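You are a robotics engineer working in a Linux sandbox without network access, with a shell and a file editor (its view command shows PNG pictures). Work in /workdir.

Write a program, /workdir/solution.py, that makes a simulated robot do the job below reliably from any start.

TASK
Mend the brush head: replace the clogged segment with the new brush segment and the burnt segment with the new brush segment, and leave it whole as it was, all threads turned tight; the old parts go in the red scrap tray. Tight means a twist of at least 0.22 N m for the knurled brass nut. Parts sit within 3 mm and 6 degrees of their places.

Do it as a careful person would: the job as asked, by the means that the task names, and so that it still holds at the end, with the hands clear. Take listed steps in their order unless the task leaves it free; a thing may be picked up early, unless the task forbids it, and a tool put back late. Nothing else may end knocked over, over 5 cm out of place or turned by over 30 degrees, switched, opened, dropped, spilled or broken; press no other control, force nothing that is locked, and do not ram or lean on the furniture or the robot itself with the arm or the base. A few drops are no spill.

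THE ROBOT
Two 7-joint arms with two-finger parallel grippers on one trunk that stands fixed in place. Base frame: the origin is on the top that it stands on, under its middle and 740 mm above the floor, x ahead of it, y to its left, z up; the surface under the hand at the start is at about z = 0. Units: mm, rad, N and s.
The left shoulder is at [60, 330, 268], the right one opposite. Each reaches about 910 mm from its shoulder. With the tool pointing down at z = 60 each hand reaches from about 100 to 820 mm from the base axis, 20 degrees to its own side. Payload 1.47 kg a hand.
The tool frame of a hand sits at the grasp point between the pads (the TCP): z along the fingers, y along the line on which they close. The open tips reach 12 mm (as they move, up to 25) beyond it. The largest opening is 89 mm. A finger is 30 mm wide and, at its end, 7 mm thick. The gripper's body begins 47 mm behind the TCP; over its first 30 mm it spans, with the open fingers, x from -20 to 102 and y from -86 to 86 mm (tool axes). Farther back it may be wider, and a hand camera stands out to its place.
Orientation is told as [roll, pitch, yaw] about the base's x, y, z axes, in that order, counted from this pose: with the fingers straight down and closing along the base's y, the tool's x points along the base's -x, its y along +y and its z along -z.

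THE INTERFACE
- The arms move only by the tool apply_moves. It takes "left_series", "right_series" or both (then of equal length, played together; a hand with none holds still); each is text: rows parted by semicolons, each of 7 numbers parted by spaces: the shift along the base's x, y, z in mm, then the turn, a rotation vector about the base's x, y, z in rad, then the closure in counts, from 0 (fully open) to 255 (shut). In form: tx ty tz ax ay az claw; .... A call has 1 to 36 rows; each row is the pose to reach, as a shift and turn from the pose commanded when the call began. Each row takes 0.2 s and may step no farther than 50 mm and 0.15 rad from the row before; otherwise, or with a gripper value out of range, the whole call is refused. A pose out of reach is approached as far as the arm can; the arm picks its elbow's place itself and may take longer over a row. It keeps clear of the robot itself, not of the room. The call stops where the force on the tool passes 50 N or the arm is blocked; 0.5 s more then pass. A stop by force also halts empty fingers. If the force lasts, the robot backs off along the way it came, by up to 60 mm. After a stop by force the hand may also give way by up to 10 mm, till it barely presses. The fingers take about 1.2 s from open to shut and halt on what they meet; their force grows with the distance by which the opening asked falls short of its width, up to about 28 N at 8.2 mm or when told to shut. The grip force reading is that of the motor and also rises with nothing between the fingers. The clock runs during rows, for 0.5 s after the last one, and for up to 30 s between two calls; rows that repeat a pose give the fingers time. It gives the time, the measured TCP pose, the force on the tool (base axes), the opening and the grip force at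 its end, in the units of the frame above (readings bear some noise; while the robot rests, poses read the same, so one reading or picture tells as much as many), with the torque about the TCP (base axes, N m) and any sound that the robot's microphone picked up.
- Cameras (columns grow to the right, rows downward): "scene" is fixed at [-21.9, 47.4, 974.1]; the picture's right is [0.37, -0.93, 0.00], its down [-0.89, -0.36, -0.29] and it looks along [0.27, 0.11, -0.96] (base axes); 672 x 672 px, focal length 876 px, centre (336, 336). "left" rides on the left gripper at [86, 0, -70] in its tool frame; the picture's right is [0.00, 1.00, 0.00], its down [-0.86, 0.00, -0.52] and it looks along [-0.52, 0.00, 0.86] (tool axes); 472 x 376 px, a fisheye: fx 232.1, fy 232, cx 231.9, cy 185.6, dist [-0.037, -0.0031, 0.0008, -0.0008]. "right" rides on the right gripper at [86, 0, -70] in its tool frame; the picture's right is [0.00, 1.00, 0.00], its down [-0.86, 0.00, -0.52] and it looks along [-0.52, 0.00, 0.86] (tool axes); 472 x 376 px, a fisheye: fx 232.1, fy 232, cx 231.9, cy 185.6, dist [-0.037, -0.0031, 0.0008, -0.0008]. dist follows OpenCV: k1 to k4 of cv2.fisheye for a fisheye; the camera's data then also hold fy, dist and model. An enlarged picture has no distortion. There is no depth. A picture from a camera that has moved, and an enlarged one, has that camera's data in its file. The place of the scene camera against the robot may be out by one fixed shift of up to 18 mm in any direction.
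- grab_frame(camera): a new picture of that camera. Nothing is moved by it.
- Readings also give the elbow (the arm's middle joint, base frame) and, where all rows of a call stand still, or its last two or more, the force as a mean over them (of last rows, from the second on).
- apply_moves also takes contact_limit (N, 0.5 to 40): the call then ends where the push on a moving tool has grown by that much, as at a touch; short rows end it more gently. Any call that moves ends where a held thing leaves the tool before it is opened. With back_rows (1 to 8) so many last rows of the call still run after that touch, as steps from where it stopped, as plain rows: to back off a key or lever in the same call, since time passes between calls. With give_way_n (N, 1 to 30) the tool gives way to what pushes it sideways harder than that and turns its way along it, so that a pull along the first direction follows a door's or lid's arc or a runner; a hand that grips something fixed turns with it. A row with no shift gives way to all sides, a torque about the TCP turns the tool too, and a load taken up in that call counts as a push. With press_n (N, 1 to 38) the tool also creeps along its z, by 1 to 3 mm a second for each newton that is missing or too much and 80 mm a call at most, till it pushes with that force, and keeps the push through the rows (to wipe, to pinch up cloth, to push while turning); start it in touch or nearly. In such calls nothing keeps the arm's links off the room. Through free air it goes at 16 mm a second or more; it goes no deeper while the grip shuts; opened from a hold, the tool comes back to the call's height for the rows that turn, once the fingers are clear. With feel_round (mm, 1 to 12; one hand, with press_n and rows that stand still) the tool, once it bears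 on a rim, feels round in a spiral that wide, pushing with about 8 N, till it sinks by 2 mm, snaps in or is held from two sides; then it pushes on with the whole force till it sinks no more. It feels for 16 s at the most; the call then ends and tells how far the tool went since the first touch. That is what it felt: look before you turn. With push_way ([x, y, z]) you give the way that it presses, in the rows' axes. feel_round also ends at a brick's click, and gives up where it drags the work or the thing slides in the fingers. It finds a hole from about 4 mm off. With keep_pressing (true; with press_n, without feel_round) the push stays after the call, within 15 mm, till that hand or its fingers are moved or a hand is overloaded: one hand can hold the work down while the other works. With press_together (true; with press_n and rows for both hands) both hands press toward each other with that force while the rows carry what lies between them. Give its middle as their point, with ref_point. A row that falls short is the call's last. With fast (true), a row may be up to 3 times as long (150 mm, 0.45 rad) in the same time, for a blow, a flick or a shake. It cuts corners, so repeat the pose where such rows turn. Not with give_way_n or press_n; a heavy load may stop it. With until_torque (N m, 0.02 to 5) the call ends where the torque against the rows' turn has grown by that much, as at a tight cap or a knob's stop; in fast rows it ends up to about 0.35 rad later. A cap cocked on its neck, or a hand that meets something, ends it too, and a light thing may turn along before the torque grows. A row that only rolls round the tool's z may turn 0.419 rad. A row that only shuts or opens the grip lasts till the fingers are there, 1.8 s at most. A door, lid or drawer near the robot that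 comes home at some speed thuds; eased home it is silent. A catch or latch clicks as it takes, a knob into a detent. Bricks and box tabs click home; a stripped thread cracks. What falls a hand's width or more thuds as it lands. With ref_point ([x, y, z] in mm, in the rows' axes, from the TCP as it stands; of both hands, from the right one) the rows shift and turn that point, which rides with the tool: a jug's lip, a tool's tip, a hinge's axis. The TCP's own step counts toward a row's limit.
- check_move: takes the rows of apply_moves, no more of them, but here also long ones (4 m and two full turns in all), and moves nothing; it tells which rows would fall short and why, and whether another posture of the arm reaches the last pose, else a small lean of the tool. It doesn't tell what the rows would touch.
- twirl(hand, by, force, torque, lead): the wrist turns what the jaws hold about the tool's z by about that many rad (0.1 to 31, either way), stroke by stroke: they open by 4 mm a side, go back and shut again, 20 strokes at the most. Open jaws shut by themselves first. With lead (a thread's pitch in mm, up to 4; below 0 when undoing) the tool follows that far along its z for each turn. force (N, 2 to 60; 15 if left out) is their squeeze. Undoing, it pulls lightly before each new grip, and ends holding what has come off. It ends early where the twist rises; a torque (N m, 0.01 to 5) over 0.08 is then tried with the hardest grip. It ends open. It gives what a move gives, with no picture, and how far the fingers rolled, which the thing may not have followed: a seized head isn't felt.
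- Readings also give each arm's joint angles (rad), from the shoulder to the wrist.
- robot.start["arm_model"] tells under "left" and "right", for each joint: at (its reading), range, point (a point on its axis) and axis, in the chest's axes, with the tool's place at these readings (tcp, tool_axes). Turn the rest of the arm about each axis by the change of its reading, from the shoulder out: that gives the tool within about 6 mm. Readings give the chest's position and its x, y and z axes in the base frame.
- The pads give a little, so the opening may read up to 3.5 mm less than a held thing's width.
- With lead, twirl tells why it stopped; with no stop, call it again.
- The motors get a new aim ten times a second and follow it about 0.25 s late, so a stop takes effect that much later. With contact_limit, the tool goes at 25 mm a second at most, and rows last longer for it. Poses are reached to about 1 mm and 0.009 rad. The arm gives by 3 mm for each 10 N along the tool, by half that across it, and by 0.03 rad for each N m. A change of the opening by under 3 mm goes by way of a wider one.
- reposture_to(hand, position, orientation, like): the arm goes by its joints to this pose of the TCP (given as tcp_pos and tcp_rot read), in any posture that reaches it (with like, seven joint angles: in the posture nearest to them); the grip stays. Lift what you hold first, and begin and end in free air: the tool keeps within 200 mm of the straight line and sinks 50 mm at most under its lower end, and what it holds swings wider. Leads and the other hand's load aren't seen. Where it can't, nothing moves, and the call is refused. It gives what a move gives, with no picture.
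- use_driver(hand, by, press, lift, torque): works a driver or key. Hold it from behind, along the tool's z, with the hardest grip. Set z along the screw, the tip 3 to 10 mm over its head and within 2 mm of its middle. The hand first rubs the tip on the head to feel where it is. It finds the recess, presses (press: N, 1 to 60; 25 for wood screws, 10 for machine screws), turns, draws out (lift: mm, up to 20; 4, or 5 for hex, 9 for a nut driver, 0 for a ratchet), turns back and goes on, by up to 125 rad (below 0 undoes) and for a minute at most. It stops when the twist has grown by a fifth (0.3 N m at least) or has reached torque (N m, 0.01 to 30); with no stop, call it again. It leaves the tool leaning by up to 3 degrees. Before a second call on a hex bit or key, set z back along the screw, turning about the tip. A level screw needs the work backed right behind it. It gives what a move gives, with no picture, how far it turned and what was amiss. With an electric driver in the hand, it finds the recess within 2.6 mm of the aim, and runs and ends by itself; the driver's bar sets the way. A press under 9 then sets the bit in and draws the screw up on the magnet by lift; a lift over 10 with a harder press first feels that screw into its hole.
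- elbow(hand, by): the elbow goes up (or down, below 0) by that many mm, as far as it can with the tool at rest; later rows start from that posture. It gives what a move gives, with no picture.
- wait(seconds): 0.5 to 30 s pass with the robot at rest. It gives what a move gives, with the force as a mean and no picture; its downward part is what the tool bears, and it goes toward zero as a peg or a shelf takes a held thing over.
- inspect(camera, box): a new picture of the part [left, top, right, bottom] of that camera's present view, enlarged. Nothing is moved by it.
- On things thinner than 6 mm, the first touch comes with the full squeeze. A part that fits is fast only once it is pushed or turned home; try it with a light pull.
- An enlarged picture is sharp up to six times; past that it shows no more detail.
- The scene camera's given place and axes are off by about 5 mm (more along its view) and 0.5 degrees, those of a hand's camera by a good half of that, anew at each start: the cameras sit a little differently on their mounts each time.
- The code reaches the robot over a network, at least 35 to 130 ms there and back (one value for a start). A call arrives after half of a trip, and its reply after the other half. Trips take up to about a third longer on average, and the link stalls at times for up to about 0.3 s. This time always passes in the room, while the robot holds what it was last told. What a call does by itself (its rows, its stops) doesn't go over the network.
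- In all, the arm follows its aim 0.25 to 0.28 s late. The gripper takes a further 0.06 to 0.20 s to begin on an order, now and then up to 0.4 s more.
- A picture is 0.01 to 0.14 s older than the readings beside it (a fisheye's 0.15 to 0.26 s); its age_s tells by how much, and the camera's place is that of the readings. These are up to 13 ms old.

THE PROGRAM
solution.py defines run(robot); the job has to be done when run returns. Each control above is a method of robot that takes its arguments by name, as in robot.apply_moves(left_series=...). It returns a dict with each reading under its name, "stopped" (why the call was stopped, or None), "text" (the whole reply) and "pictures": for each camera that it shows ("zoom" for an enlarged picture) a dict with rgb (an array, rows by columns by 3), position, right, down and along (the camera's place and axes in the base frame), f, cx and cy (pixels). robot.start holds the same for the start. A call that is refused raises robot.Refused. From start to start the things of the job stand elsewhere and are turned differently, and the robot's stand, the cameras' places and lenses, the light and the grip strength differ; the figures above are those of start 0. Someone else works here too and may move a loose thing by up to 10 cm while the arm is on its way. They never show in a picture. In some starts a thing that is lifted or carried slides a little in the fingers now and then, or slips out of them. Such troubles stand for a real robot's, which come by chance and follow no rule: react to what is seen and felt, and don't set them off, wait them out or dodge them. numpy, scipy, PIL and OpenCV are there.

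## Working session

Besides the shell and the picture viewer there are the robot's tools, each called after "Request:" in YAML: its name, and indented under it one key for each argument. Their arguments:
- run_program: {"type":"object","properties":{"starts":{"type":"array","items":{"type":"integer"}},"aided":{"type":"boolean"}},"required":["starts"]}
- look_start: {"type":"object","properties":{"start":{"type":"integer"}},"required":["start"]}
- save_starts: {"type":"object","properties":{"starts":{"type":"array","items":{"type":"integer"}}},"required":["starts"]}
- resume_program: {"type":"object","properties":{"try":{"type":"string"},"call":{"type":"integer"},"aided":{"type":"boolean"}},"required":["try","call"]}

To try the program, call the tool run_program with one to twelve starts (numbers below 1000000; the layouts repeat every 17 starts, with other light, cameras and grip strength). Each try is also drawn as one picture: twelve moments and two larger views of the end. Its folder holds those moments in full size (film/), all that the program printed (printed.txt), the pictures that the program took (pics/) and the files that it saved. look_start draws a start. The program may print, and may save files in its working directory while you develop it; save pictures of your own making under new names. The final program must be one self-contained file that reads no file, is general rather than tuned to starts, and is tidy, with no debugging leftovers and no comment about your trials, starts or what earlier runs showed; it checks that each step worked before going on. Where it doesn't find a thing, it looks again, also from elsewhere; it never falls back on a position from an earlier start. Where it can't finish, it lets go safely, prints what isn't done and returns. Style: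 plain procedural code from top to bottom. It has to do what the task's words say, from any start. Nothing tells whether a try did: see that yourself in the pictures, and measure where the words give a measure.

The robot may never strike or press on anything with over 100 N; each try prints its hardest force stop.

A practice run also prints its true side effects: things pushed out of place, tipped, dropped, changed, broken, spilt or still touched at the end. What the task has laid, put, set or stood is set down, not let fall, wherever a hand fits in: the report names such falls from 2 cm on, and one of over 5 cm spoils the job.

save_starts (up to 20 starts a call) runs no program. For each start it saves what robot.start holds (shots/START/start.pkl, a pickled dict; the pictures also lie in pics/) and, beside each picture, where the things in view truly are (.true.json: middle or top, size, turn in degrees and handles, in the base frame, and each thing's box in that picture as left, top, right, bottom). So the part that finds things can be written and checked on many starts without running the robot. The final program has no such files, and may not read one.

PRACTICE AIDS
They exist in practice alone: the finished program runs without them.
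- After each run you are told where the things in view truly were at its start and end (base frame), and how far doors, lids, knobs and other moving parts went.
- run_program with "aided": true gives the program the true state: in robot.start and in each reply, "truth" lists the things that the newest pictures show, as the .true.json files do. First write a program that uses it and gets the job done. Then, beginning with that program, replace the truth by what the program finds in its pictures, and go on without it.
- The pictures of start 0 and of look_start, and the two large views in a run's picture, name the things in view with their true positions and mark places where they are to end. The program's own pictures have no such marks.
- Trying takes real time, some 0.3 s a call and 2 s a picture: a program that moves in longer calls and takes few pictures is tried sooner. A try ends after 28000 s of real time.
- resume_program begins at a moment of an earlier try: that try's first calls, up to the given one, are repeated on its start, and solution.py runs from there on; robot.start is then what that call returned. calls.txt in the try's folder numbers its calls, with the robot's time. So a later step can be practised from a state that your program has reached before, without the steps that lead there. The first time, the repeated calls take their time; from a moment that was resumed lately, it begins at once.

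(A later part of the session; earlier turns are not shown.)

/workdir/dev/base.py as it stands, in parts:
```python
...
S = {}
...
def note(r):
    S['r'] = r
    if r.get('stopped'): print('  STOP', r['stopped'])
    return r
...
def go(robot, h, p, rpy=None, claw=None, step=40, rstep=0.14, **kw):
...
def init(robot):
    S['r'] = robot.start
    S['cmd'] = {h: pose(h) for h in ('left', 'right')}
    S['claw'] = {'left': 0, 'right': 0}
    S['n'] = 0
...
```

View /workdir/runs/002_start0/pics/005_zoom.png

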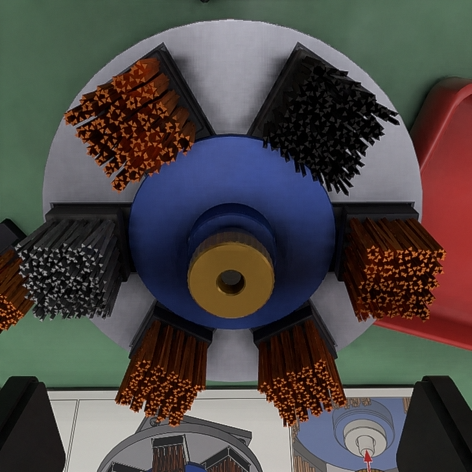

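View /workdir/runs/002_start0/pics/006_zoom.png

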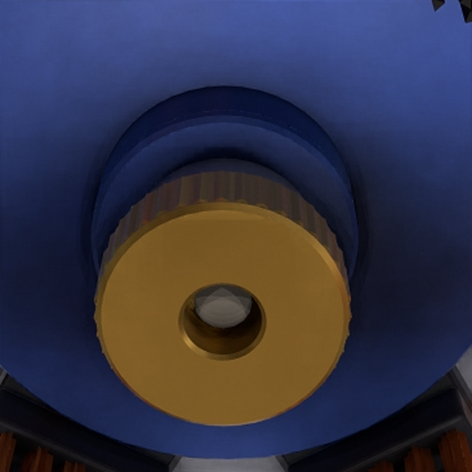

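View /workdir/runs/002_start0/pics/009_zoom.png

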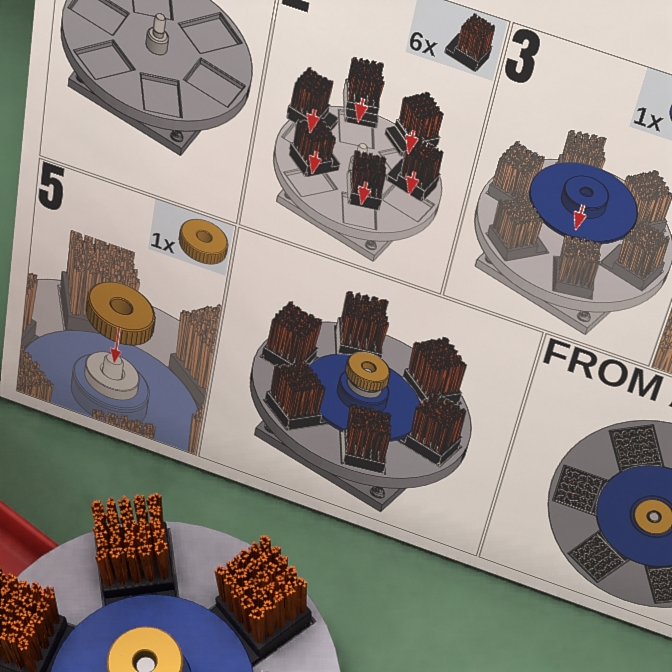

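View /workdir/runs/002_start0/film.png

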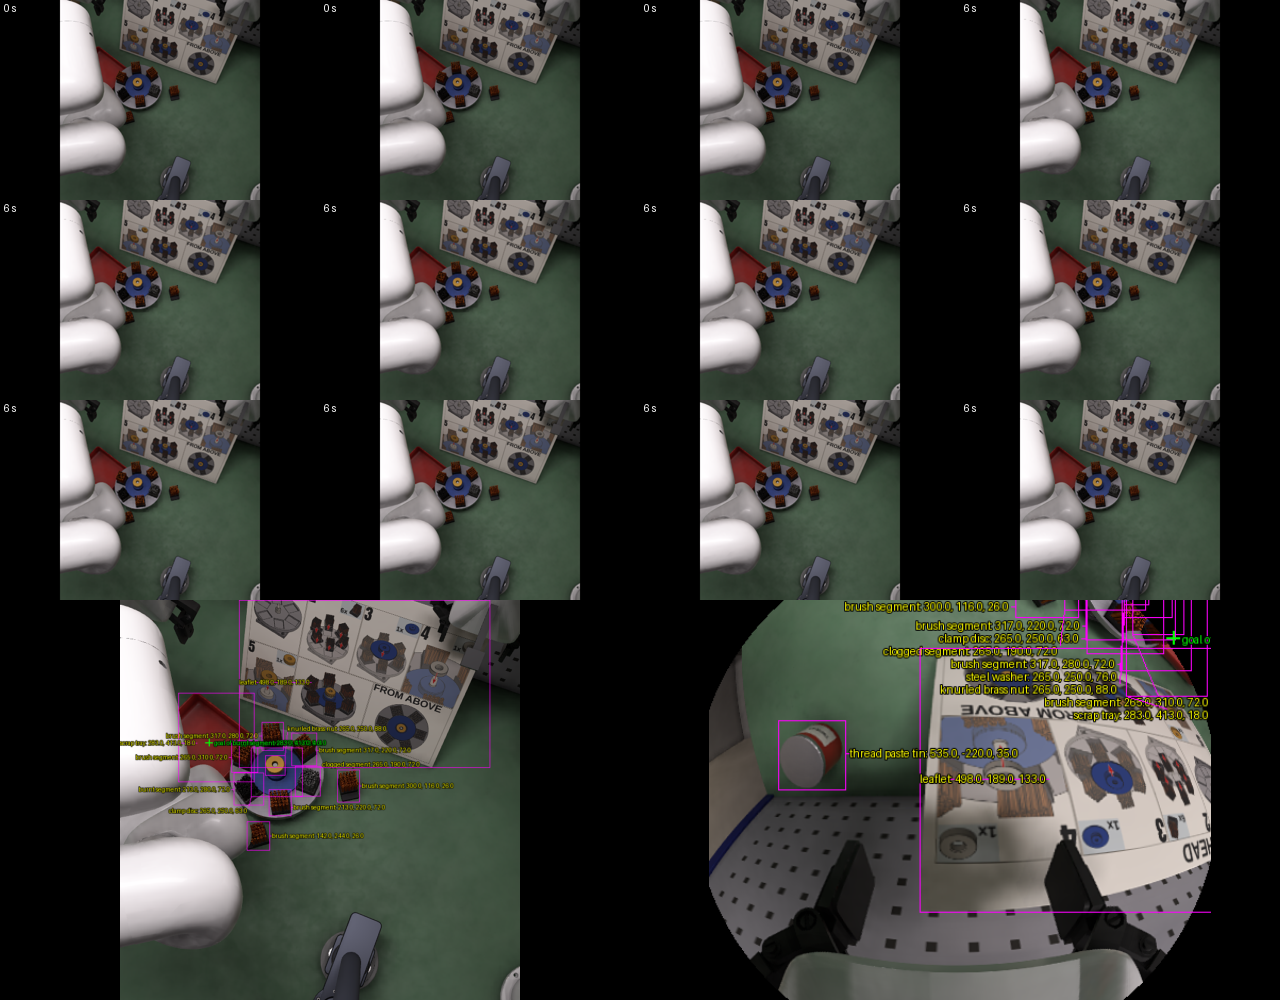

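```bash
cd /workdir; cat >> dev/base.py <<'E'
def brief(r,h,tag=''):
    print(tag, 't',r['time'],'p',r[h+'_tcp_pos'],'rot',r[h+'_tcp_rot'],'F',r[h+'_ft_force'],'T',r[h+'_wrist_torque'],'op',r[h+'_opening'],'gf',r[h+'_grasp_force'],'j7',r[h+'_joint angles'][6])
    extra=[l for l in r['text'].split('\n') if not l.startswith(('left_','right_','chest','time','left joints','right joints'))]
    if extra: print('    >>',extra)
def grip(robot,h,claw,n=1):
    S['claw'][h]=claw
    return note(robot.apply_moves(**{h+'_series':';'.join(['0 0 0 0 0 0 %d'%claw]*n)}))
def truth(r,name):
    return [t for t in r['truth'] if t['name'].startswith(name)]
E
cat dev/base.py > solution.py; cat >> solution.py <<'E'
def run(robot):
    init(robot)
    h='left'
    go(robot,'right',[300,-350,330])
    r=go(robot,h,[280,200,200],[0,0,-1.2])
    r=go(robot,h,[250,170,45])
    for c in (0,60,120,150,180,255):
        r=grip(robot,h,c,2)
        r=go(robot,h,[250,170,5],contact_limit=3,step=3); brief(r,h,'claw %d'%c)
        r=note(robot.wait(seconds=0.5)); brief(r,h,'   ')
        r=go(robot,h,[250,170,35])
    r=grip(robot,h,100)
    r=go(robot,h,[250,170,200])
    r=go(robot,h,[364,60,200],[0,0,-3.14159])
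    r=go(robot,h,[364,60,100]); brief(r,h)
    robot.grab_frame(camera='left')
    r=grip(robot,h,255,3); brief(r,h)
    robot.grab_frame(camera='left')
    r=note(robot.twirl(hand=h,by=-6.283,force=30,lead=-1.5)); brief(r,h); print(r.keys())
    r=robot.grab_frame(camera='left'); print(truth(r,'knurl'))
E
```

```text
(no output)
```

Request:
run_program:
  starts: [6]
  aided: true

```text
start 6: the program ran to its end; ended at 49 s after 36 calls; force stops 0; side effects: none; picture: runs/003_start6/film.png
truly, at the start (base frame, mm): brush segment middle [274.0, -38.0, 26.0], turned -159.0 degrees; brush segment middle [380.0, 2.0, 72.0], turned -75.0 degrees; brush segment middle [422.0, 45.0, 72.0], turned -15.0 degrees; brush segment middle [406.0, 103.0, 72.0], turned 45.0 degrees; brush segment middle [216.0, -95.0, 26.0], turned 103.0 degrees; brush segment middle [306.0, 76.0, 72.0], turned 165.0 degrees; clamp disc middle [364.0, 60.0, 63.0], turned -135.0 degrees; steel washer middle [364.0, 60.0, 76.0], turned -135.0 degrees; knurled brass nut middle [364.0, 60.0, 88.0], turned -135.0 degrees; clogged segment middle [322.0, 18.0, 72.0], turned -135.0 degrees; burnt segment middle [349.0, 118.0, 72.0], turned 105.0 degrees; red scrap tray top [534.0, 202.0, 4.0], turned -135.0 degrees; leaflet middle [534.0, -127.0, 133.0], turned -135.0 degrees; scrap tray middle [534.0, 202.0, 18.0], turned -135.0 degrees
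truly, at the end (base frame, mm): brush segment middle [274.0, -38.0, 26.0], turned -159.0 degrees; brush segment middle [380.0, 2.0, 72.0], turned -75.0 degrees; brush segment middle [422.0, 45.0, 72.0], turned -15.0 degrees; brush segment middle [406.0, 103.0, 72.0], turned 45.0 degrees; brush segment middle [216.0, -95.0, 26.0], turned 103.0 degrees; brush segment middle [306.0, 76.0, 72.0], turned 165.0 degrees; clamp disc middle [364.0, 60.0, 63.0], turned -135.0 degrees; steel washer middle [364.0, 60.0, 76.0], turned -135.0 degrees; knurled brass nut middle [364.0, 60.0, 88.0], turned -135.0 degrees; clogged segment middle [322.0, 18.0, 72.0], turned -135.0 degrees; burnt segment middle [349.0, 118.0, 72.0], turned 105.0 degrees; red scrap tray top [534.0, 202.0, 4.0], turned -135.0 degrees; scrap tray middle [534.0, 202.0, 18.0], turned -135.0 degrees; thread paste tin middle [223.0, -463.0, 35.0], turned -140.0 degrees; leaflet middle [534.0, -127.0, 133.0], turned -135.0 degrees
 0.02] op 36.9 gf 0.0 j7 -2.749
  STOP stopped in row 5 (left hand): the force on the tool changed by as much as was asked; the commanded pose now lies on the row's line, as far along as the tool got
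claw 180 t 31.2 p [250.0, 170.0, 25.3] rot [0.0, -0.002, -1.201] F [0.0, 0.0, 0.5] T [0.0, 0.03, 0.01] op 25.9 gf 0.1 j7 -2.751
    >> ["stopped in row 5 (left hand): the force on the tool changed by as much as was asked; the commanded pose now lies on the row's line, as far along as the tool got"]
    t 32.4 p [249.8, 170.0, 25.3] rot [0.0, -0.002, -1.201] F [-0.2, -0.1, 0.6] T [-0.01, 0.02, -0.01] op 25.9 gf 0.1 j7 -2.751
  STOP stopped in row 6 (left hand): the force on the tool changed by as much as was asked; the commanded pose now lies on the row's line, as far along as the tool got
claw 255 t 36.5 p [251.1, 170.7, 24.5] rot [0.0, -0.003, -1.201] F [-0.6, 0.1, -0.6] T [0.03, 0.02, -0.01] op 0.0 gf 22.4 j7 -2.756
    >> ["stopped in row 6 (left hand): the force on the tool changed by as much as was asked; the commanded pose now lies on the row's line, as far along as the tool got"]
    t 37.5 p [250.9, 170.8, 24.5] rot [0.0, -0.004, -1.202] F [0.2, -0.1, 0.4] T [0.01, -0.02, -0.01] op 0.0 gf 23.3 j7 -2.756
 t 44.5 p [287.5, 129.1, 197.5] rot [-0.002, 0.003, -1.878] F [-0.6, 0.0, -0.5] T [-0.01, 0.03, -0.03] op 54.4 gf 0.0 j7 -3.063
    >> ['left hand out of reach, approached as far as the arm can: row 1 (row 1: joint 2, 7 at its end (1 is at the shoulder); short by 31.0 mm and 0.0 rad)']
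 t 46.6 p [287.5, 129.1, 197.5] rot [-0.002, 0.003, -1.878] F [-0.7, 0.3, 0.0] T [0.03, -0.01, -0.02] op 0.0 gf 22.7 j7 -3.063
  STOP the jaws are shut, and hold nothing
 t 48.8 p [287.5, 129.1, 197.5] rot [-0.002, 0.003, -1.878] F [-0.6, 0.4, -0.1] T [-0.02, -0.01, 0.01] op 0.0 gf 23.0 j7 -3.063
    >> ['fingers rolled: 0.0', 'strokes: 0', 'stopped: the jaws are shut, and hold nothing']
dict_keys(['stopped', 'text', 'time', 'left_tcp_pos', 'left_tcp_rot', 'left_ft_force', 'left_mean force', 'left_wrist_torque', 'left_opening', 'left_grasp_force', 'left_joint angles', 'left_elbow', 'right_tcp_pos', 'right_tcp_rot', 'right_ft_force', 'right_mean force', 'right_wrist_torque', 'right_opening', 'right_grasp_force', 'right_joint angles', 'right_elbow', 'chest position', 'chest axes', 'fingers rolled', 'strokes', 'truth', 'pictures'])
[{'name': 'knurled brass nut', 'centre': [364.0, 60.0, 88.0], 'size': [34.0, 34.0, 16.0], 'yaw': -135.0, 'tilt': 0, 'foot_top_z': [80.0, 96.0]}]
```

```bash
cd /workdir; d=$(ls -d runs/* | tail -1); echo $d; cat $d/printed.txt | cut -c1-330; ls $d/pics
```

```text
runs/003_start6
  STOP stopped in row 13 (left hand): the force on the tool changed by as much as was asked; the commanded pose now lies on the row's line, as far along as the tool got
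claw 0 t 11.0 p [250.0, 170.2, 12.2] rot [0.0, 0.0, -1.201] F [0.3, -0.7, 0.9] T [-0.02, 0.04, 0.0] op 89.1 gf 0.7 j7 -2.721
    >> ["stopped in row 13 (left hand): the force on the tool changed by as much as was asked; the commanded pose now lies on the row's line, as far along as the tool got"]
    t 12.1 p [250.0, 170.3, 12.2] rot [0.0, 0.0, -1.201] F [0.3, 0.7, 0.1] T [0.01, 0.03, -0.01] op 89.1 gf 0.2 j7 -2.721
  STOP stopped in row 8 (left hand): the force on the tool changed by as much as was asked; the commanded pose now lies on the row's line, as far along as the tool got
claw 60 t 16.4 p [250.9, 169.7, 19.3] rot [0.0, 0.0, -1.201] F [-0.7, 0.3, 2.0] T [-0.02, 0.01, -0.03] op 67.9 gf 0.3 j7 -2.735
    >> ["stopped in row 8 (left hand): the force on the tool changed by as much as was asked; the commanded pose now lies on the row's line, as far along as the tool got"]
    t 17.5 p [250.7, 169.6, 19.3] rot [0.0, 0.0, -1.201] F [-0.2, 0.0, 0.2] T [0.01, 0.03, -0.03] op 67.9 gf 0.1 j7 -2.735
  STOP stopped in row 6 (left hand): the force on the tool changed by as much as was asked; the commanded pose now lies on the row's line, as far along as the tool got
claw 120 t 21.7 p [249.0, 169.6, 23.4] rot [0.0, 0.0, -1.201] F [0.8, -1.2, 0.5] T [-0.01, 0.04, -0.02] op 47.0 gf 0.1 j7 -2.74
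    >> ["stopped in row 6 (left hand): the force on the tool changed by as much as was asked; the commanded pose now lies on the row's line, as far along as the tool got"]
    t 22.7 p [248.9, 169.5, 23.4] rot [0.0, -0.002, -1.201] F [0.8, -0.2, 0.9] T [0.02, 0.0, -0.04] op 47.0 gf 0.0 j7 -2.74
  STOP stopped in row 5 (left hand): the force on the tool changed by as much as was asked; the commanded pose now lies on the row's line, as far along as the tool got
claw 150 t 26.3 p [249.7, 171.1, 24.4] rot [0.0, -0.002, -1.201] F [0.0, -0.5, 1.2] T [-0.02, 0.01, 0.02] op 36.9 gf 0.0 j7 -2.749
    >> ["stopped in row 5 (left hand): the force on the tool changed by as much as was asked; the commanded pose now lies on the row's line, as far along as the tool got"]
    t 27.4 p [249.4, 171.1, 24.4] rot [0.0, -0.002, -1.201] F [1.0, 0.3, 0.4] T [-0.01, 0.02, 0.02] op 36.9 gf 0.0 j7 -2.749
  STOP stopped in row 5 (left hand): the force on the tool changed by as much as was asked; the commanded pose now lies on the row's line, as far along as the tool got
claw 180 t 31.2 p [250.0, 170.0, 25.3] rot [0.0, -0.002, -1.201] F [0.0, 0.0, 0.5] T [0.0, 0.03, 0.01] op 25.9 gf 0.1 j7 -2.751
    >> ["stopped in row 5 (left hand): the force on the tool changed by as much as was asked; the commanded pose now lies on the row's line, as far along as the tool got"]
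    t 32.4 p [249.8, 170.0, 25.3] rot [0.0, -0.002, -1.201] F [-0.2, -0.1, 0.6] T [-0.01, 0.02, -0.01] op 25.9 gf 0.1 j7 -2.751
  STOP stopped in row 6 (left hand): the force on the tool changed by as much as was asked; the commanded pose now lies on the row's line, as far along as the tool got
claw 255 t 36.5 p [251.1, 170.7, 24.5] rot [0.0, -0.003, -1.201] F [-0.6, 0.1, -0.6] T [0.03, 0.02, -0.01] op 0.0 gf 22.4 j7 -2.756
    >> ["stopped in row 6 (left hand): the force on the tool changed by as much as was asked; the commanded pose now lies on the row's line, as far along as the tool got"]
    t 37.5 p [250.9, 170.8, 24.5] rot [0.0, -0.004, -1.202] F [0.2, -0.1, 0.4] T [0.01, -0.02, -0.01] op 0.0 gf 23.3 j7 -2.756
 t 44.5 p [287.5, 129.1, 197.5] rot [-0.002, 0.003, -1.878] F [-0.6, 0.0, -0.5] T [-0.01, 0.03, -0.03] op 54.4 gf 0.0 j7 -3.063
    >> ['left hand out of reach, approached as far as the arm can: row 1 (row 1: joint 2, 7 at its end (1 is at the shoulder); short by 31.0 mm and 0.0 rad)']
 t 46.6 p [287.5, 129.1, 197.5] rot [-0.002, 0.003, -1.878] F [-0.7, 0.3, 0.0] T [0.03, -0.01, -0.02] op 0.0 gf 22.7 j7 -3.063
  STOP the jaws are shut, and hold nothing
 t 48.8 p [287.5, 129.1, 197.5] rot [-0.002, 0.003, -1.878] F [-0.6, 0.4, -0.1] T [-0.02, -0.01, 0.01] op 0.0 gf 23.0 j7 -3.063
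    >> ['fingers rolled: 0.0', 'strokes: 0', 'stopped: the jaws are shut, and hold nothing']
dict_keys(['stopped', 'text', 'time', 'left_tcp_pos', 'left_tcp_rot', 'left_ft_force', 'left_mean force', 'left_wrist_torque', 'left_opening', 'left_grasp_force', 'left_joint angles', 'left_elbow', 'right_tcp_pos', 'right_tcp_rot', 'right_ft_force', 'right_mean force', 'right_wrist_torque', 'right_opening', 'right_grasp_force', 
[{'name': 'knurled brass nut', 'centre': [364.0, 60.0, 88.0], 'size': [34.0, 34.0, 16.0], 'yaw': -135.0, 'tilt': 0, 'foot_top_z': [80.0, 96.0]}]
000_left.json
000_left.png
000_right.json
000_right.png
000_scene.json
000_scene.png
040_left.json
040_left.png
042_left.json
042_left.png
045_left.json
045_left.png
```

```bash
cd /workdir; python3 -c "
import pickle, numpy as np
for s in range(17):
    st=pickle.load(open(f'shots/{s}/start.pkl','rb'))
    print(s,st['left_joint angles'],[round(x) for x in st['left_elbow']],st['right_joint angles'],[round(x) for x in st['right_elbow']], st['arm_model']['left']['point'][0], st['arm_model']['right']['point'][0])
st=pickle.load(open(f'shots/6/start.pkl','rb')); print(st['arm_model'])
"
```

```text
0 [-0.951, -0.714, 0.401, 2.182, 0.26, 1.632, 2.517] [-13, 190, 520] [0.351, 0.304, 0.342, 1.527, -0.105, 1.328, -2.436] [180, -268, 533] [60.0, 330.0, 0.0] [60.0, -330.0, 0.0]
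1 [1.075, -0.71, -0.616, 2.229, -0.386, 1.527, -2.543] [14, 488, 521] [0.159, 0.209, 0.482, 1.457, -0.096, 1.497, -2.503] [162, -289, 547] [60.0, 330.0, 0.0] [60.0, -330.0, 0.0]
2 [1.684, -0.775, -1.257, 1.805, -0.73, 1.616, -2.642] [133, 517, 489] [0.871, -0.307, -0.218, 2.161, -0.068, 1.281, -2.461] [42, -369, 562] [60.0, 330.0, 0.0] [60.0, -330.0, 0.0]
3 [-0.656, -0.531, 0.166, 2.114, 0.084, 1.553, 2.627] [-17, 263, 547] [0.773, 0.093, 0.094, 1.592, -0.009, 1.457, -2.272] [113, -272, 557] [60.0, 330.0, 0.0] [60.0, -330.0, 0.0]
4 [0.527, -0.452, -0.208, 2.211, -0.093, 1.375, -2.784] [-2, 386, 555] [0.682, -0.182, 0.009, 2.044, 0.002, 1.279, -2.45] [57, -330, 565] [60.0, 330.0, 0.0] [60.0, -330.0, 0.0]
5 [1.08, -0.639, -0.419, 2.126, -0.246, 1.611, -2.416] [16, 461, 531] [0.349, 0.037, 0.162, 1.82, -0.007, 1.285, -2.627] [116, -301, 560] [60.0, 330.0, 0.0] [60.0, -330.0, 0.0]
6 [1.627, -0.693, -0.895, 2.014, -0.522, 1.6, -2.299] [110, 489, 514] [0.965, -0.384, -0.318, 2.15, -0.12, 1.36, -2.447] [36, -395, 557] [60.0, 330.0, 0.0] [60.0, -330.0, 0.0]
7 [0.794, -0.583, -0.463, 2.342, -0.255, 1.34, -2.683] [-6, 432, 539] [0.789, -0.152, -0.283, 2.018, -0.044, 1.271, -2.618] [73, -337, 565] [60.0, 330.0, 0.0] [60.0, -330.0, 0.0]
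8 [0.841, -0.429, -0.232, 2.161, -0.098, 1.4, -2.498] [20, 396, 556] [0.937, -0.319, -0.267, 2.026, -0.086, 1.426, -2.447] [42, -373, 559] [60.0, 330.0, 0.0] [60.0, -330.0, 0.0]
9 [0.656, -0.127, 0.066, 1.874, 0.009, 1.393, -2.421] [69, 314, 566] [-0.944, -0.538, 0.585, 2.211, 0.291, 1.4, 2.663] [17, -223, 541] [60.0, 330.0, 0.0] [60.0, -330.0, 0.0]
10 [0.867, -0.705, -0.51, 2.295, -0.323, 1.489, -2.648] [-20, 466, 520] [0.454, 0.134, 0.246, 1.649, -0.033, 1.361, -2.438] [138, -276, 554] [60.0, 330.0, 0.0] [60.0, -330.0, 0.0]
11 [0.599, -0.649, -0.321, 2.189, -0.192, 1.576, -2.805] [-44, 421, 528] [0.635, -0.15, 0.073, 1.995, 0.01, 1.297, -2.438] [68, -324, 567] [60.0, 330.0, 0.0] [60.0, -330.0, 0.0]
12 [0.585, 0.192, 0.15, 1.611, -0.03, 1.34, -2.403] [144, 263, 546] [1.279, -0.895, -0.885, 2.175, -0.649, 1.621, -2.555] [39, -540, 477] [60.0, 330.0, 0.0] [60.0, -330.0, 0.0]
13 [0.695, -0.625, -0.377, 2.21, -0.218, 1.524, -2.747] [-29, 429, 533] [0.653, -0.129, 0.068, 1.874, 0.009, 1.396, -2.423] [67, -318, 567] [60.0, 330.0, 0.0] [60.0, -330.0, 0.0]
14 [-1.004, -0.323, 0.557, 2.175, 0.178, 1.248, 2.615] [56, 272, 562] [0.902, -0.045, 0.077, 1.662, 0.003, 1.524, -2.161] [82, -299, 563] [60.0, 330.0, 0.0] [60.0, -330.0, 0.0]
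15 [-0.717, -0.525, 0.328, 2.269, 0.166, 1.375, 2.677] [-2, 249, 546] [0.808, 0.119, 0.082, 1.662, -0.01, 1.363, -2.25] [117, -262, 549] [60.0, 330.0, 0.0] [60.0, -330.0, 0.0]
16 [-0.778, -0.496, 0.513, 2.098, 0.237, 1.487, 2.803] [7, 242, 546] [0.826, -0.272, -0.161, 1.99, -0.044, 1.421, -2.463] [47, -358, 564] [60.0, 330.0, 0.0] [60.0, -330.0, 0.0]
{'left': {'at': [1.62682, -0.69237, -0.89605, 2.01446, -0.52185, 1.60064, -2.29773], 'range': [[-3.05433, 3.05433], [-2.02458, 2.05949], [-3.05433, 3.05433], [-0.05236, 3.15905], [-3.05433, 3.05433], [-1.65806, 3.10669], [-3.05433, 3.05433]], 'point': [[60.0, 330.0, 0.0], [60.0, 330.0, 0.0], [70.5, 516.8, 225.6], [110.0, 489.3, 246.5], [365.1, 260.7, 323.9], [365.1, 260.7, 323.9], [415.6, 203.9, 226.9]], 'axis': [[0.0, 0.0, -1.0], [0.9984, -0.056, 0.0], [-0.0358, -0.6374, -0.7697], [0.6574, 0.5651, -0.4985], [-0.6645, 0.7467, -0.0298], [0.747, 0.6648, -0.0002], [0.0002, 0.0001, 1.0]], 'slides': [False, False, False, False, False, False, False], 'tcp': [415.6, 203.9, 77.1], 'tool_axes': [[-1.0, -0.0002, 0.0002], [-0.0002, 1.0, -0.0001], [-0.0002, -0.0001, -1.0]]}, 'right': {'at': [0.96534, -0.3845, -0.31713, 2.15112, -0.12008, 1.35909, -2.44608], 'range': [[-3.05433, 3.05433], [-2.02458, 2.05949], [-3.05433, 3.05433], [-0.05236, 3.15905], [-3.05433, 3.05433], [-1.65806, 3.10669], [-3.05433, 3.05433]], 'point': [[60.0, -330.0, 0.0], [60.0, -330.0, 0.0], [-2.6, -420.4, 271.6], [37.2, -391.7, 290.3], [312.7, -173.9, 293.6], [312.7, -173.9, 293.6], [371.0, -125.2, 196.6]], 'axis': [[0.0, 0.0, 1.0], [-0.8223, 0.5691, 0.0], [-0.2135, -0.3085, 0.927], [-0.6168, 0.7784, 0.117], [0.7507, 0.6264, -0.2102], [-0.6407, 0.7678, -0.0001], [0.0, -0.0001, -1.0]], 'slides': [False, False, False, False, False, False, False], 'tcp': [371.0, -125.2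, 46.8], 'tool_axes': [[-1.0, 0.0, 0.0], [0.0, 1.0, -0.0001], [0.0, -0.0001, -1.0]]}}
```

View /workdir/runs/003_start6/film.png

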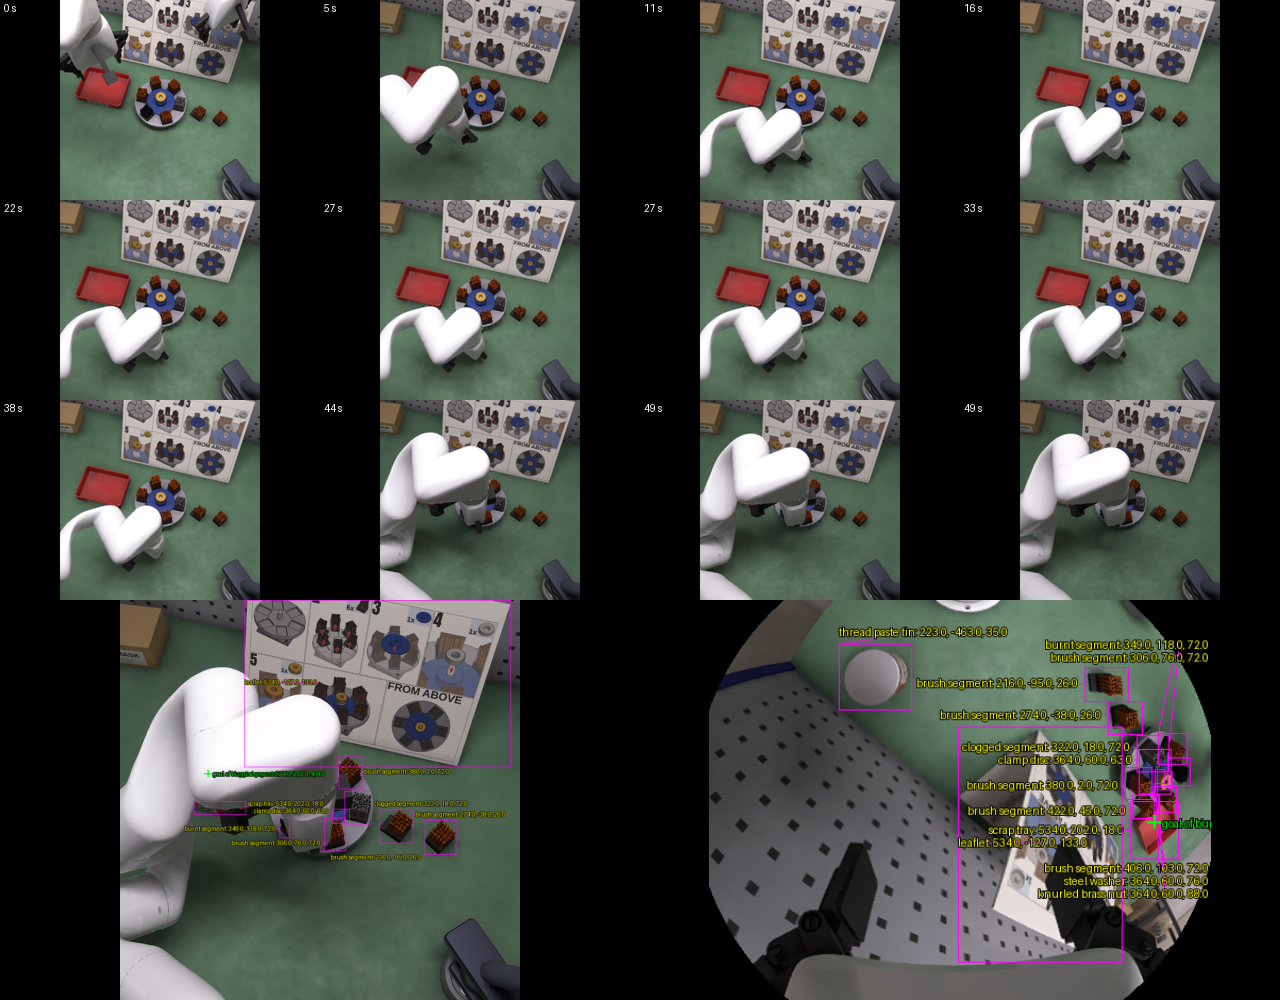

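```bash
cd /workdir; cat > dev/base.py <<'E'
import numpy as np, pickle, cv2
from scipy.spatial.transform import Rotation as Rot
S = {}
BASE={'left':np.array([60.,330.]),'right':np.array([60.,-330.])}
def wrap(a): return (a+np.pi)%(2*np.pi)-np.pi
def note(r):
    S['r'] = r
    return r
def pose(h):
    r = S['r']
    return np.array(r[h+'_tcp_pos'], float), Rot.from_euler('xyz',r[h+'_tcp_rot'])
def az(h,p): return np.arctan2(p[1]-BASE[h][1],p[0]-BASE[h][0])
def rel(h,p,yaw): return wrap(yaw-az(h,p)+np.pi)
def rows(robot,h,L,**kw):
    t=';'.join(' '.join('%.4f'%x for x in l)+' %d'%S['claw'][h] for l in L)
    return note(robot.apply_moves(**{h+'_series':t},**kw))
def go(robot, h, p, yaw=None, step=40, rstep=0.14, **kw):
    p=np.array(p,float)
    while True:
        p0, q0 = pose(h)
        y0=S['r'][h+'_tcp_rot'][2]
        if yaw is None: yaw=y0
        j7=S['r'][h+'_joint angles'][6]*(1 if h=='left' else -1)
        r0=j7+wrap(rel(h,p0,y0)-j7)
        dy=rel(h,p,yaw)-r0+wrap(az(h,p)-az(h,p0))
        d=p-p0
        n = max(1, int(np.ceil(max(np.linalg.norm(d)/step, abs(dy)/rstep))))
        if abs(dy)>2.5 or n>36: m=min(36,int(2.5/rstep))
        else: m=n
        m=min(m,n)
        L=[np.r_[d*k/n,(Rot.from_euler('z',y0+dy*k/n)*q0.inv()).as_rotvec()] for k in range(1,m+1)]
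        r=rows(robot,h,L,**kw)
        if m==n or r['stopped']: return r
def shift(robot,h,d,step=40,**kw):
    d=np.array(d,float); n=max(1,int(np.ceil(np.linalg.norm(d)/step)))
    return rows(robot,h,[np.r_[d*k/n,0,0,0] for k in range(1,n+1)],**kw)
def init(robot):
    S['r'] = robot.start
    S['claw'] = {h:(0 if robot.start[h+'_opening']>85 else 255 if robot.start[h+'_grasp_force']>5 else int(255*(1-robot.start[h+'_opening']/89))) for h in BASE}
def brief(r,h,tag=''):
    print(tag, 't',r['time'],'p',r[h+'_tcp_pos'],'rot',r[h+'_tcp_rot'],'F',r.get(h+'_mean force') or r[h+'_ft_force'],'T',r[h+'_wrist_torque'],'op',r[h+'_opening'],'gf',r[h+'_grasp_force'],'j',r[h+'_joint angles'][2::2])
    extra=[l[:150] for l in r['text'].split('\n') if not l.startswith(('left_','right_','chest','time','left joints','right joints'))]
    if extra: print('    >>',extra)
def grip(robot,h,op,n=1):
    S['claw'][h]=int(round(255*(1-op/89)))
    return rows(robot,h,[np.zeros(6)]*n)
def truth(r,name):
    return [(t['centre'],t['yaw'],t['tilt']) for t in r['truth'] if t['name'].startswith(name)]
E
cat > dev/show.sh <<'E'
d=$(ls -d /workdir/runs/* | tail -1); echo $d; cat $d/printed.txt | cut -c1-${1:-300}; ls $d/pics | grep png | tr '\n' ' '
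E
cat dev/base.py > solution.py; cat >> solution.py <<'E'
def run(robot):
    init(robot)
    h='left'
    go(robot,'right',[300,-350,330],-1)
    r=go(robot,h,[364,60,200],1.6); brief(r,h)
    r=grip(robot,h,50)
    for i in range(4):
        r=go(robot,h,[364.3,60.2,130],1.6); brief(r,h)
    r=go(robot,h,[364.3,60.2,107],1.6); brief(r,h)
    robot.grab_frame(camera='left')
    r=grip(robot,h,0,3); brief(r,h)
    robot.grab_frame(camera='left')
    for i in range(3):
        r=note(robot.twirl(hand=h,by=-6.283,force=30,lead=-1.5)); brief(r,h)
        r=robot.grab_frame(camera='left'); print(truth(r,'knurl'))
E
```

```text
(no output)
```

Request:
run_program:
  starts: [6]
  aided: true

```text
start 6: the program ran to its end; ended at 107 s after 17 calls; force stops 0; side effects: none; picture: runs/004_start6/film.png
truly, at the start (base frame, mm): brush segment middle [274.0, -38.0, 26.0], turned -159.0 degrees; brush segment middle [380.0, 2.0, 72.0], turned -75.0 degrees; brush segment middle [422.0, 45.0, 72.0], turned -15.0 degrees; brush segment middle [406.0, 103.0, 72.0], turned 45.0 degrees; brush segment middle [216.0, -95.0, 26.0], turned 103.0 degrees; brush segment middle [306.0, 76.0, 72.0], turned 165.0 degrees; clamp disc middle [364.0, 60.0, 63.0], turned -135.0 degrees; steel washer middle [364.0, 60.0, 76.0], turned -135.0 degrees; knurled brass nut middle [364.0, 60.0, 88.0], turned -135.0 degrees; clogged segment middle [322.0, 18.0, 72.0], turned -135.0 degrees; burnt segment middle [349.0, 118.0, 72.0], turned 105.0 degrees; red scrap tray top [534.0, 202.0, 4.0], turned -135.0 degrees; leaflet middle [534.0, -127.0, 133.0], turned -135.0 degrees; scrap tray middle [534.0, 202.0, 18.0], turned -135.0 degrees
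truly, at the end (base frame, mm): brush segment middle [274.0, -38.0, 26.0], turned -159.0 degrees; brush segment middle [380.0, 2.0, 72.0], turned -75.0 degrees; brush segment middle [422.0, 45.0, 72.0], turned -15.0 degrees; brush segment middle [406.0, 103.0, 72.0], turned 45.0 degrees; brush segment middle [216.0, -95.0, 26.0], turned 103.0 degrees; brush segment middle [306.0, 75.0, 72.0], turned 165.0 degrees; clamp disc middle [364.0, 60.0, 63.0], turned -134.0 degrees; steel washer middle [364.0, 60.0, 76.0], turned -134.0 degrees; knurled brass nut middle [364.0, 60.0, 92.0], turned -134.0 degrees; clogged segment middle [322.0, 17.0, 72.0], turned -135.0 degrees; burnt segment middle [349.0, 118.0, 72.0], turned 105.0 degrees; red scrap tray top [534.0, 202.0, 4.0], turned -135.0 degrees; scrap tray middle [534.0, 202.0, 18.0], turned -135.0 degrees; leaflet middle [534.0, -127.0, 133.0], turned -135.0 degrees; thread paste tin middle [223.0, -463.0, 35.0], turned -140.0 degrees
 t 5.4 p [362.3, 59.5, 197.8] rot [0.004, 0.002, 1.602] F [0.4, 0.1, -0.1] T [-0.02, 0.02, 0.01] op 89.1 gf 0.0 j [-0.689, -0.168, -0.675]
 t 7.8 p [364.1, 61.7, 132.7] rot [-0.002, 0.0, 1.601] F [-0.7, 0.0, 0.4] T [-0.03, 0.0, -0.01] op 49.9 gf 0.1 j [-0.719, -0.093, -0.747]
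 t 8.6 p [365.5, 59.5, 129.6] rot [-0.004, 0.002, 1.598] F [0.3, 0.2, 1.0] T [-0.02, -0.04, -0.01] op 49.9 gf 0.0 j [-0.721, -0.077, -0.759]
 t 9.4 p [364.4, 60.3, 130.5] rot [0.005, -0.003, 1.599] F [-0.1, 0.8, -0.1] T [0.01, 0.01, 0.0] op 49.9 gf 0.1 j [-0.719, -0.073, -0.761]
 t 10.2 p [364.7, 60.0, 129.5] rot [-0.003, 0.002, 1.599] F [-1.3, -0.1, 0.9] T [-0.04, 0.02, 0.03] op 49.9 gf 0.1 j [-0.719, -0.082, -0.756]
 t 11.0 p [362.2, 61.3, 106.1] rot [-0.002, 0.0, 1.599] F [-0.8, 0.0, 0.6] T [-0.01, -0.01, -0.04] op 49.9 gf 0.0 j [-0.719, -0.031, -0.792]
 t 12.8 p [364.1, 61.0, 106.2] rot [0.0, 0.0, 1.601] F [1.77, -0.24, -0.03] T [0.03, -0.09, 0.02] op 32.9 gf 27.7 j [-0.719, -0.024, -0.798]
 t 37.9 p [364.0, 59.9, 107.8] rot [0.002, 0.002, -1.536] F [0.12, -0.09, -0.04] T [0.03, -0.02, 0.04] op 50.3 gf 0.0 j [-0.297, -0.012, 2.342]
    >> ['fingers rolled: -6.283', 'strokes: 3']
[([364.0, 60.0, 89.0], -135.0, 0)]
 t 72.6 p [364.3, 60.1, 108.7] rot [-0.002, 0.0, -1.536] F [-0.08, 0.16, 0.13] T [-0.01, 0.01, 0.01] op 50.2 gf 0.1 j [0.0, 0.0, 2.332]
    >> ['fingers rolled: -6.283', 'strokes: 3']
[([364.0, 60.0, 91.0], -135.0, 0)]
 t 107.3 p [364.0, 60.1, 109.6] rot [-0.004, -0.002, -1.537] F [-0.09, -0.07, 0.17] T [0.0, 0.01, 0.02] op 50.2 gf 0.1 j [0.166, 0.01, 2.321]
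    >> ['fingers rolled: -6.283', 'strokes: 3']
[([364.0, 60.0, 92.0], -134.0, 0)]
```

```bash
cd /workdir; cat > dev/mont.py <<'E'
import sys,glob
from PIL import Image, ImageDraw
out=sys.argv[1]; cols=int(sys.argv[2]); fs=sys.argv[3:]
ims=[Image.open(f).convert('RGB') for f in fs]
import os
W=int(os.environ.get('W',0))
if W: ims=[i.resize((W,int(i.height*W/i.width)),Image.LANCZOS) for i in ims]
w=max(i.width for i in ims); h=max(i.height for i in ims)
m=Image.new('RGB',(w*cols,h*((len(ims)+cols-1)//cols)))
for k,(i,f) in enumerate(zip(ims,fs)):
    p=f.split('/'); ImageDraw.Draw(i).text((3,3),(p[-3][:3]+' ' if len(p)>2 else '')+p[-1][:-4],fill=(255,255,0)); m.paste(i,(w*(k%cols),h*(k//cols)))
m.save(out)
E
ls runs/004_start6/pics/*.png; python3 dev/mont.py pics/a.png 3 $(ls runs/004_start6/pics/*_left.png | sed -n 2,4p)
```

```text
runs/004_start6/pics/000_left.png
runs/004_start6/pics/000_right.png
runs/004_start6/pics/000_scene.png
runs/004_start6/pics/011_left.png
runs/004_start6/pics/013_left.png
runs/004_start6/pics/016_left.png
runs/004_start6/pics/019_left.png
runs/004_start6/pics/022_left.png
```

View /workdir/pics/a.png

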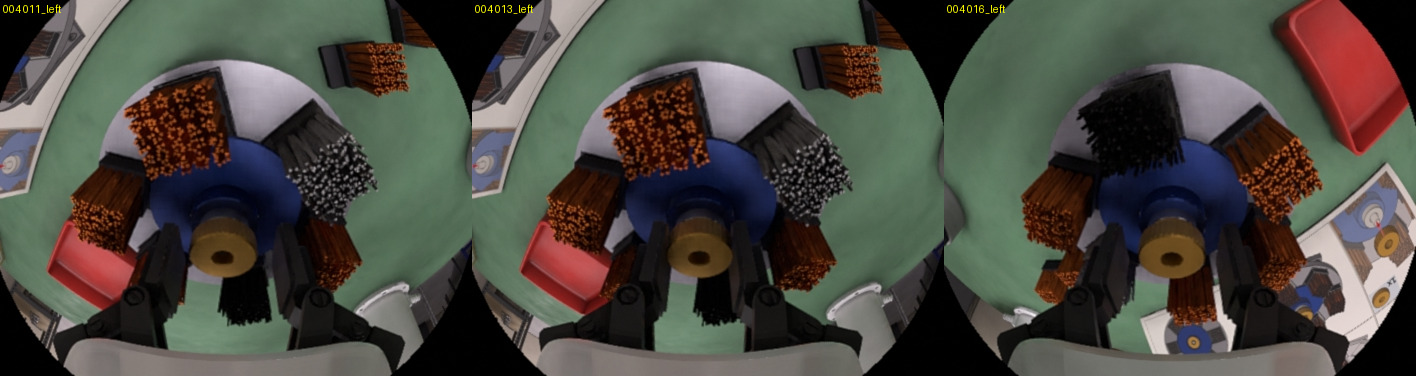

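```bash
cd /workdir; python3 - <<'E'
s=open('dev/base.py').read()
a=s.index('def rows('); b=s.index('def shift(')
s=s[:a]+'''def sync(h): S['cmd'][h]=pose(h)
def rows(robot,h,L,**kw):
    t=';'.join(' '.join('%.4f'%x for x in l)+' %d'%S['claw'][h] for l in L)
    r=note(robot.apply_moves(**{h+'_series':t},**kw))
    p0,q0=S['cmd'][h]
    S['cmd'][h]=(p0+L[-1][:3],Rot.from_rotvec(L[-1][3:])*q0)
    if r['stopped'] or 'press_n' in kw or 'give_way_n' in kw:
        d=L[-1][:3]
        if 'contact_limit' in kw and np.linalg.norm(d)>0:
            S['cmd'][h]=(p0+d*np.dot(pose(h)[0]-p0,d)/np.dot(d,d),q0)
        else: sync(h)
    return r
def go(robot, h, p, yaw=None, step=40, rstep=0.14, hold=0, **kw):
    p=np.array(p,float)
    while True:
        p0, q0 = S['cmd'][h]
        y0=q0.as_euler('xyz')[2]
        if yaw is None: yaw=y0
        j7=S['r'][h+'_joint angles'][6]*(1 if h=='left' else -1)
        r0=j7+wrap(rel(h,p0,y0)-j7)
        dy=rel(h,p,yaw)-r0+wrap(az(h,p)-az(h,p0))
        d=p-p0
        n = max(1, int(np.ceil(max(np.linalg.norm(d)/step, abs(dy)/rstep))))
        if abs(dy)>2.5 or n>30: m=min(30,int(2.5/rstep))
        else: m=n
        m=min(m,n)
        L=[np.r_[d*k/n,(Rot.from_euler('z',y0+dy*k/n)*q0.inv()).as_rotvec()] for k in range(1,m+1)]
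        if m==n: L+=[L[-1]]*hold
        r=rows(robot,h,L,**kw)
        if m==n or r['stopped']: return r
'''+s[b:]
s=s.replace("    S['r'] = robot.start\n","    S['r'] = robot.start\n    S['cmd']={h:pose(h) for h in BASE}\n")
open('dev/base.py','w').write(s)
E
cat dev/base.py > solution.py; cat >> solution.py <<'E'
def run(robot):
    init(robot)
    h='left'
    for i in range(4):
        r=note(robot.twirl(hand=h,by=-12.566,force=30,lead=-1.5)); brief(r,h); sync(h)
        print(truth(robot.grab_frame(camera='left'),'knurl'))
        if r['stopped'] or r[h+'_grasp_force']>5: break
    S['claw'][h]=255
    r=shift(robot,h,[0,0,40],step=10); brief(r,h)
    print(truth(robot.grab_frame(camera='left'),'knurl'))
    r=go(robot,h,[250,170,170],hold=2); brief(r,h)
    r=go(robot,h,[250,170,45],hold=2); brief(r,h)
    r=go(robot,h,[250,170,15],contact_limit=3,step=3); brief(r,h)
    r=grip(robot,h,50)
    r=go(robot,h,[250,170,170]); brief(r,h)
    print(truth(robot.grab_frame(camera='left'),'knurl'))
    r=go(robot,h,[364.3,60.2,150],1.6,hold=3); brief(r,h)
    robot.inspect(camera='left',box=[182,140,282,240])
    r=grip(robot,h,44)
    r=go(robot,h,[364.3,60.2,98.5],1.6,hold=3); brief(r,h)
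    r=grip(robot,h,0,3); brief(r,h)
    r=shift(robot,h,[0,0,50],step=10); brief(r,h)
    print(truth(robot.grab_frame(camera='left'),'steel'))
    r=go(robot,h,[200,110,170],hold=2); brief(r,h)
    r=go(robot,h,[200,110,45],hold=2); brief(r,h)
    r=go(robot,h,[200,110,15],contact_limit=3,step=3); brief(r,h)
    r=grip(robot,h,56)
    r=go(robot,h,[200,110,170]); brief(r,h)
    print(truth(robot.grab_frame(camera='left'),'steel'))
    r=go(robot,h,[364.3,60.2,150],1.6,hold=3); brief(r,h)
    robot.inspect(camera='left',box=[182,140,282,240])
    r=go(robot,h,[364.3,60.2,85],1.6,hold=3,step=10); brief(r,h)
    r=grip(robot,h,0,3); brief(r,h)
    r=shift(robot,h,[0,0,70],step=10); brief(r,h)
    print(truth(robot.grab_frame(camera='left'),'clamp'))
    r=go(robot,h,[350,230,160],hold=2); brief(r,h)
    r=go(robot,h,[350,230,50],hold=2); brief(r,h)
    r=go(robot,h,[350,230,15],contact_limit=3,step=3); brief(r,h)
    r=grip(robot,h,89)
    r=go(robot,h,[350,230,170]); brief(r,h)
    print(truth(robot.grab_frame(camera='left'),'clamp'))
    r=go(robot,h,[364.3,60.2,170],1.6,hold=3); brief(r,h)
    robot.inspect(camera='left',box=[132,60,332,260])
    robot.inspect(camera='left',box=[192,130,272,210])
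E
```

```text
(no output)
```

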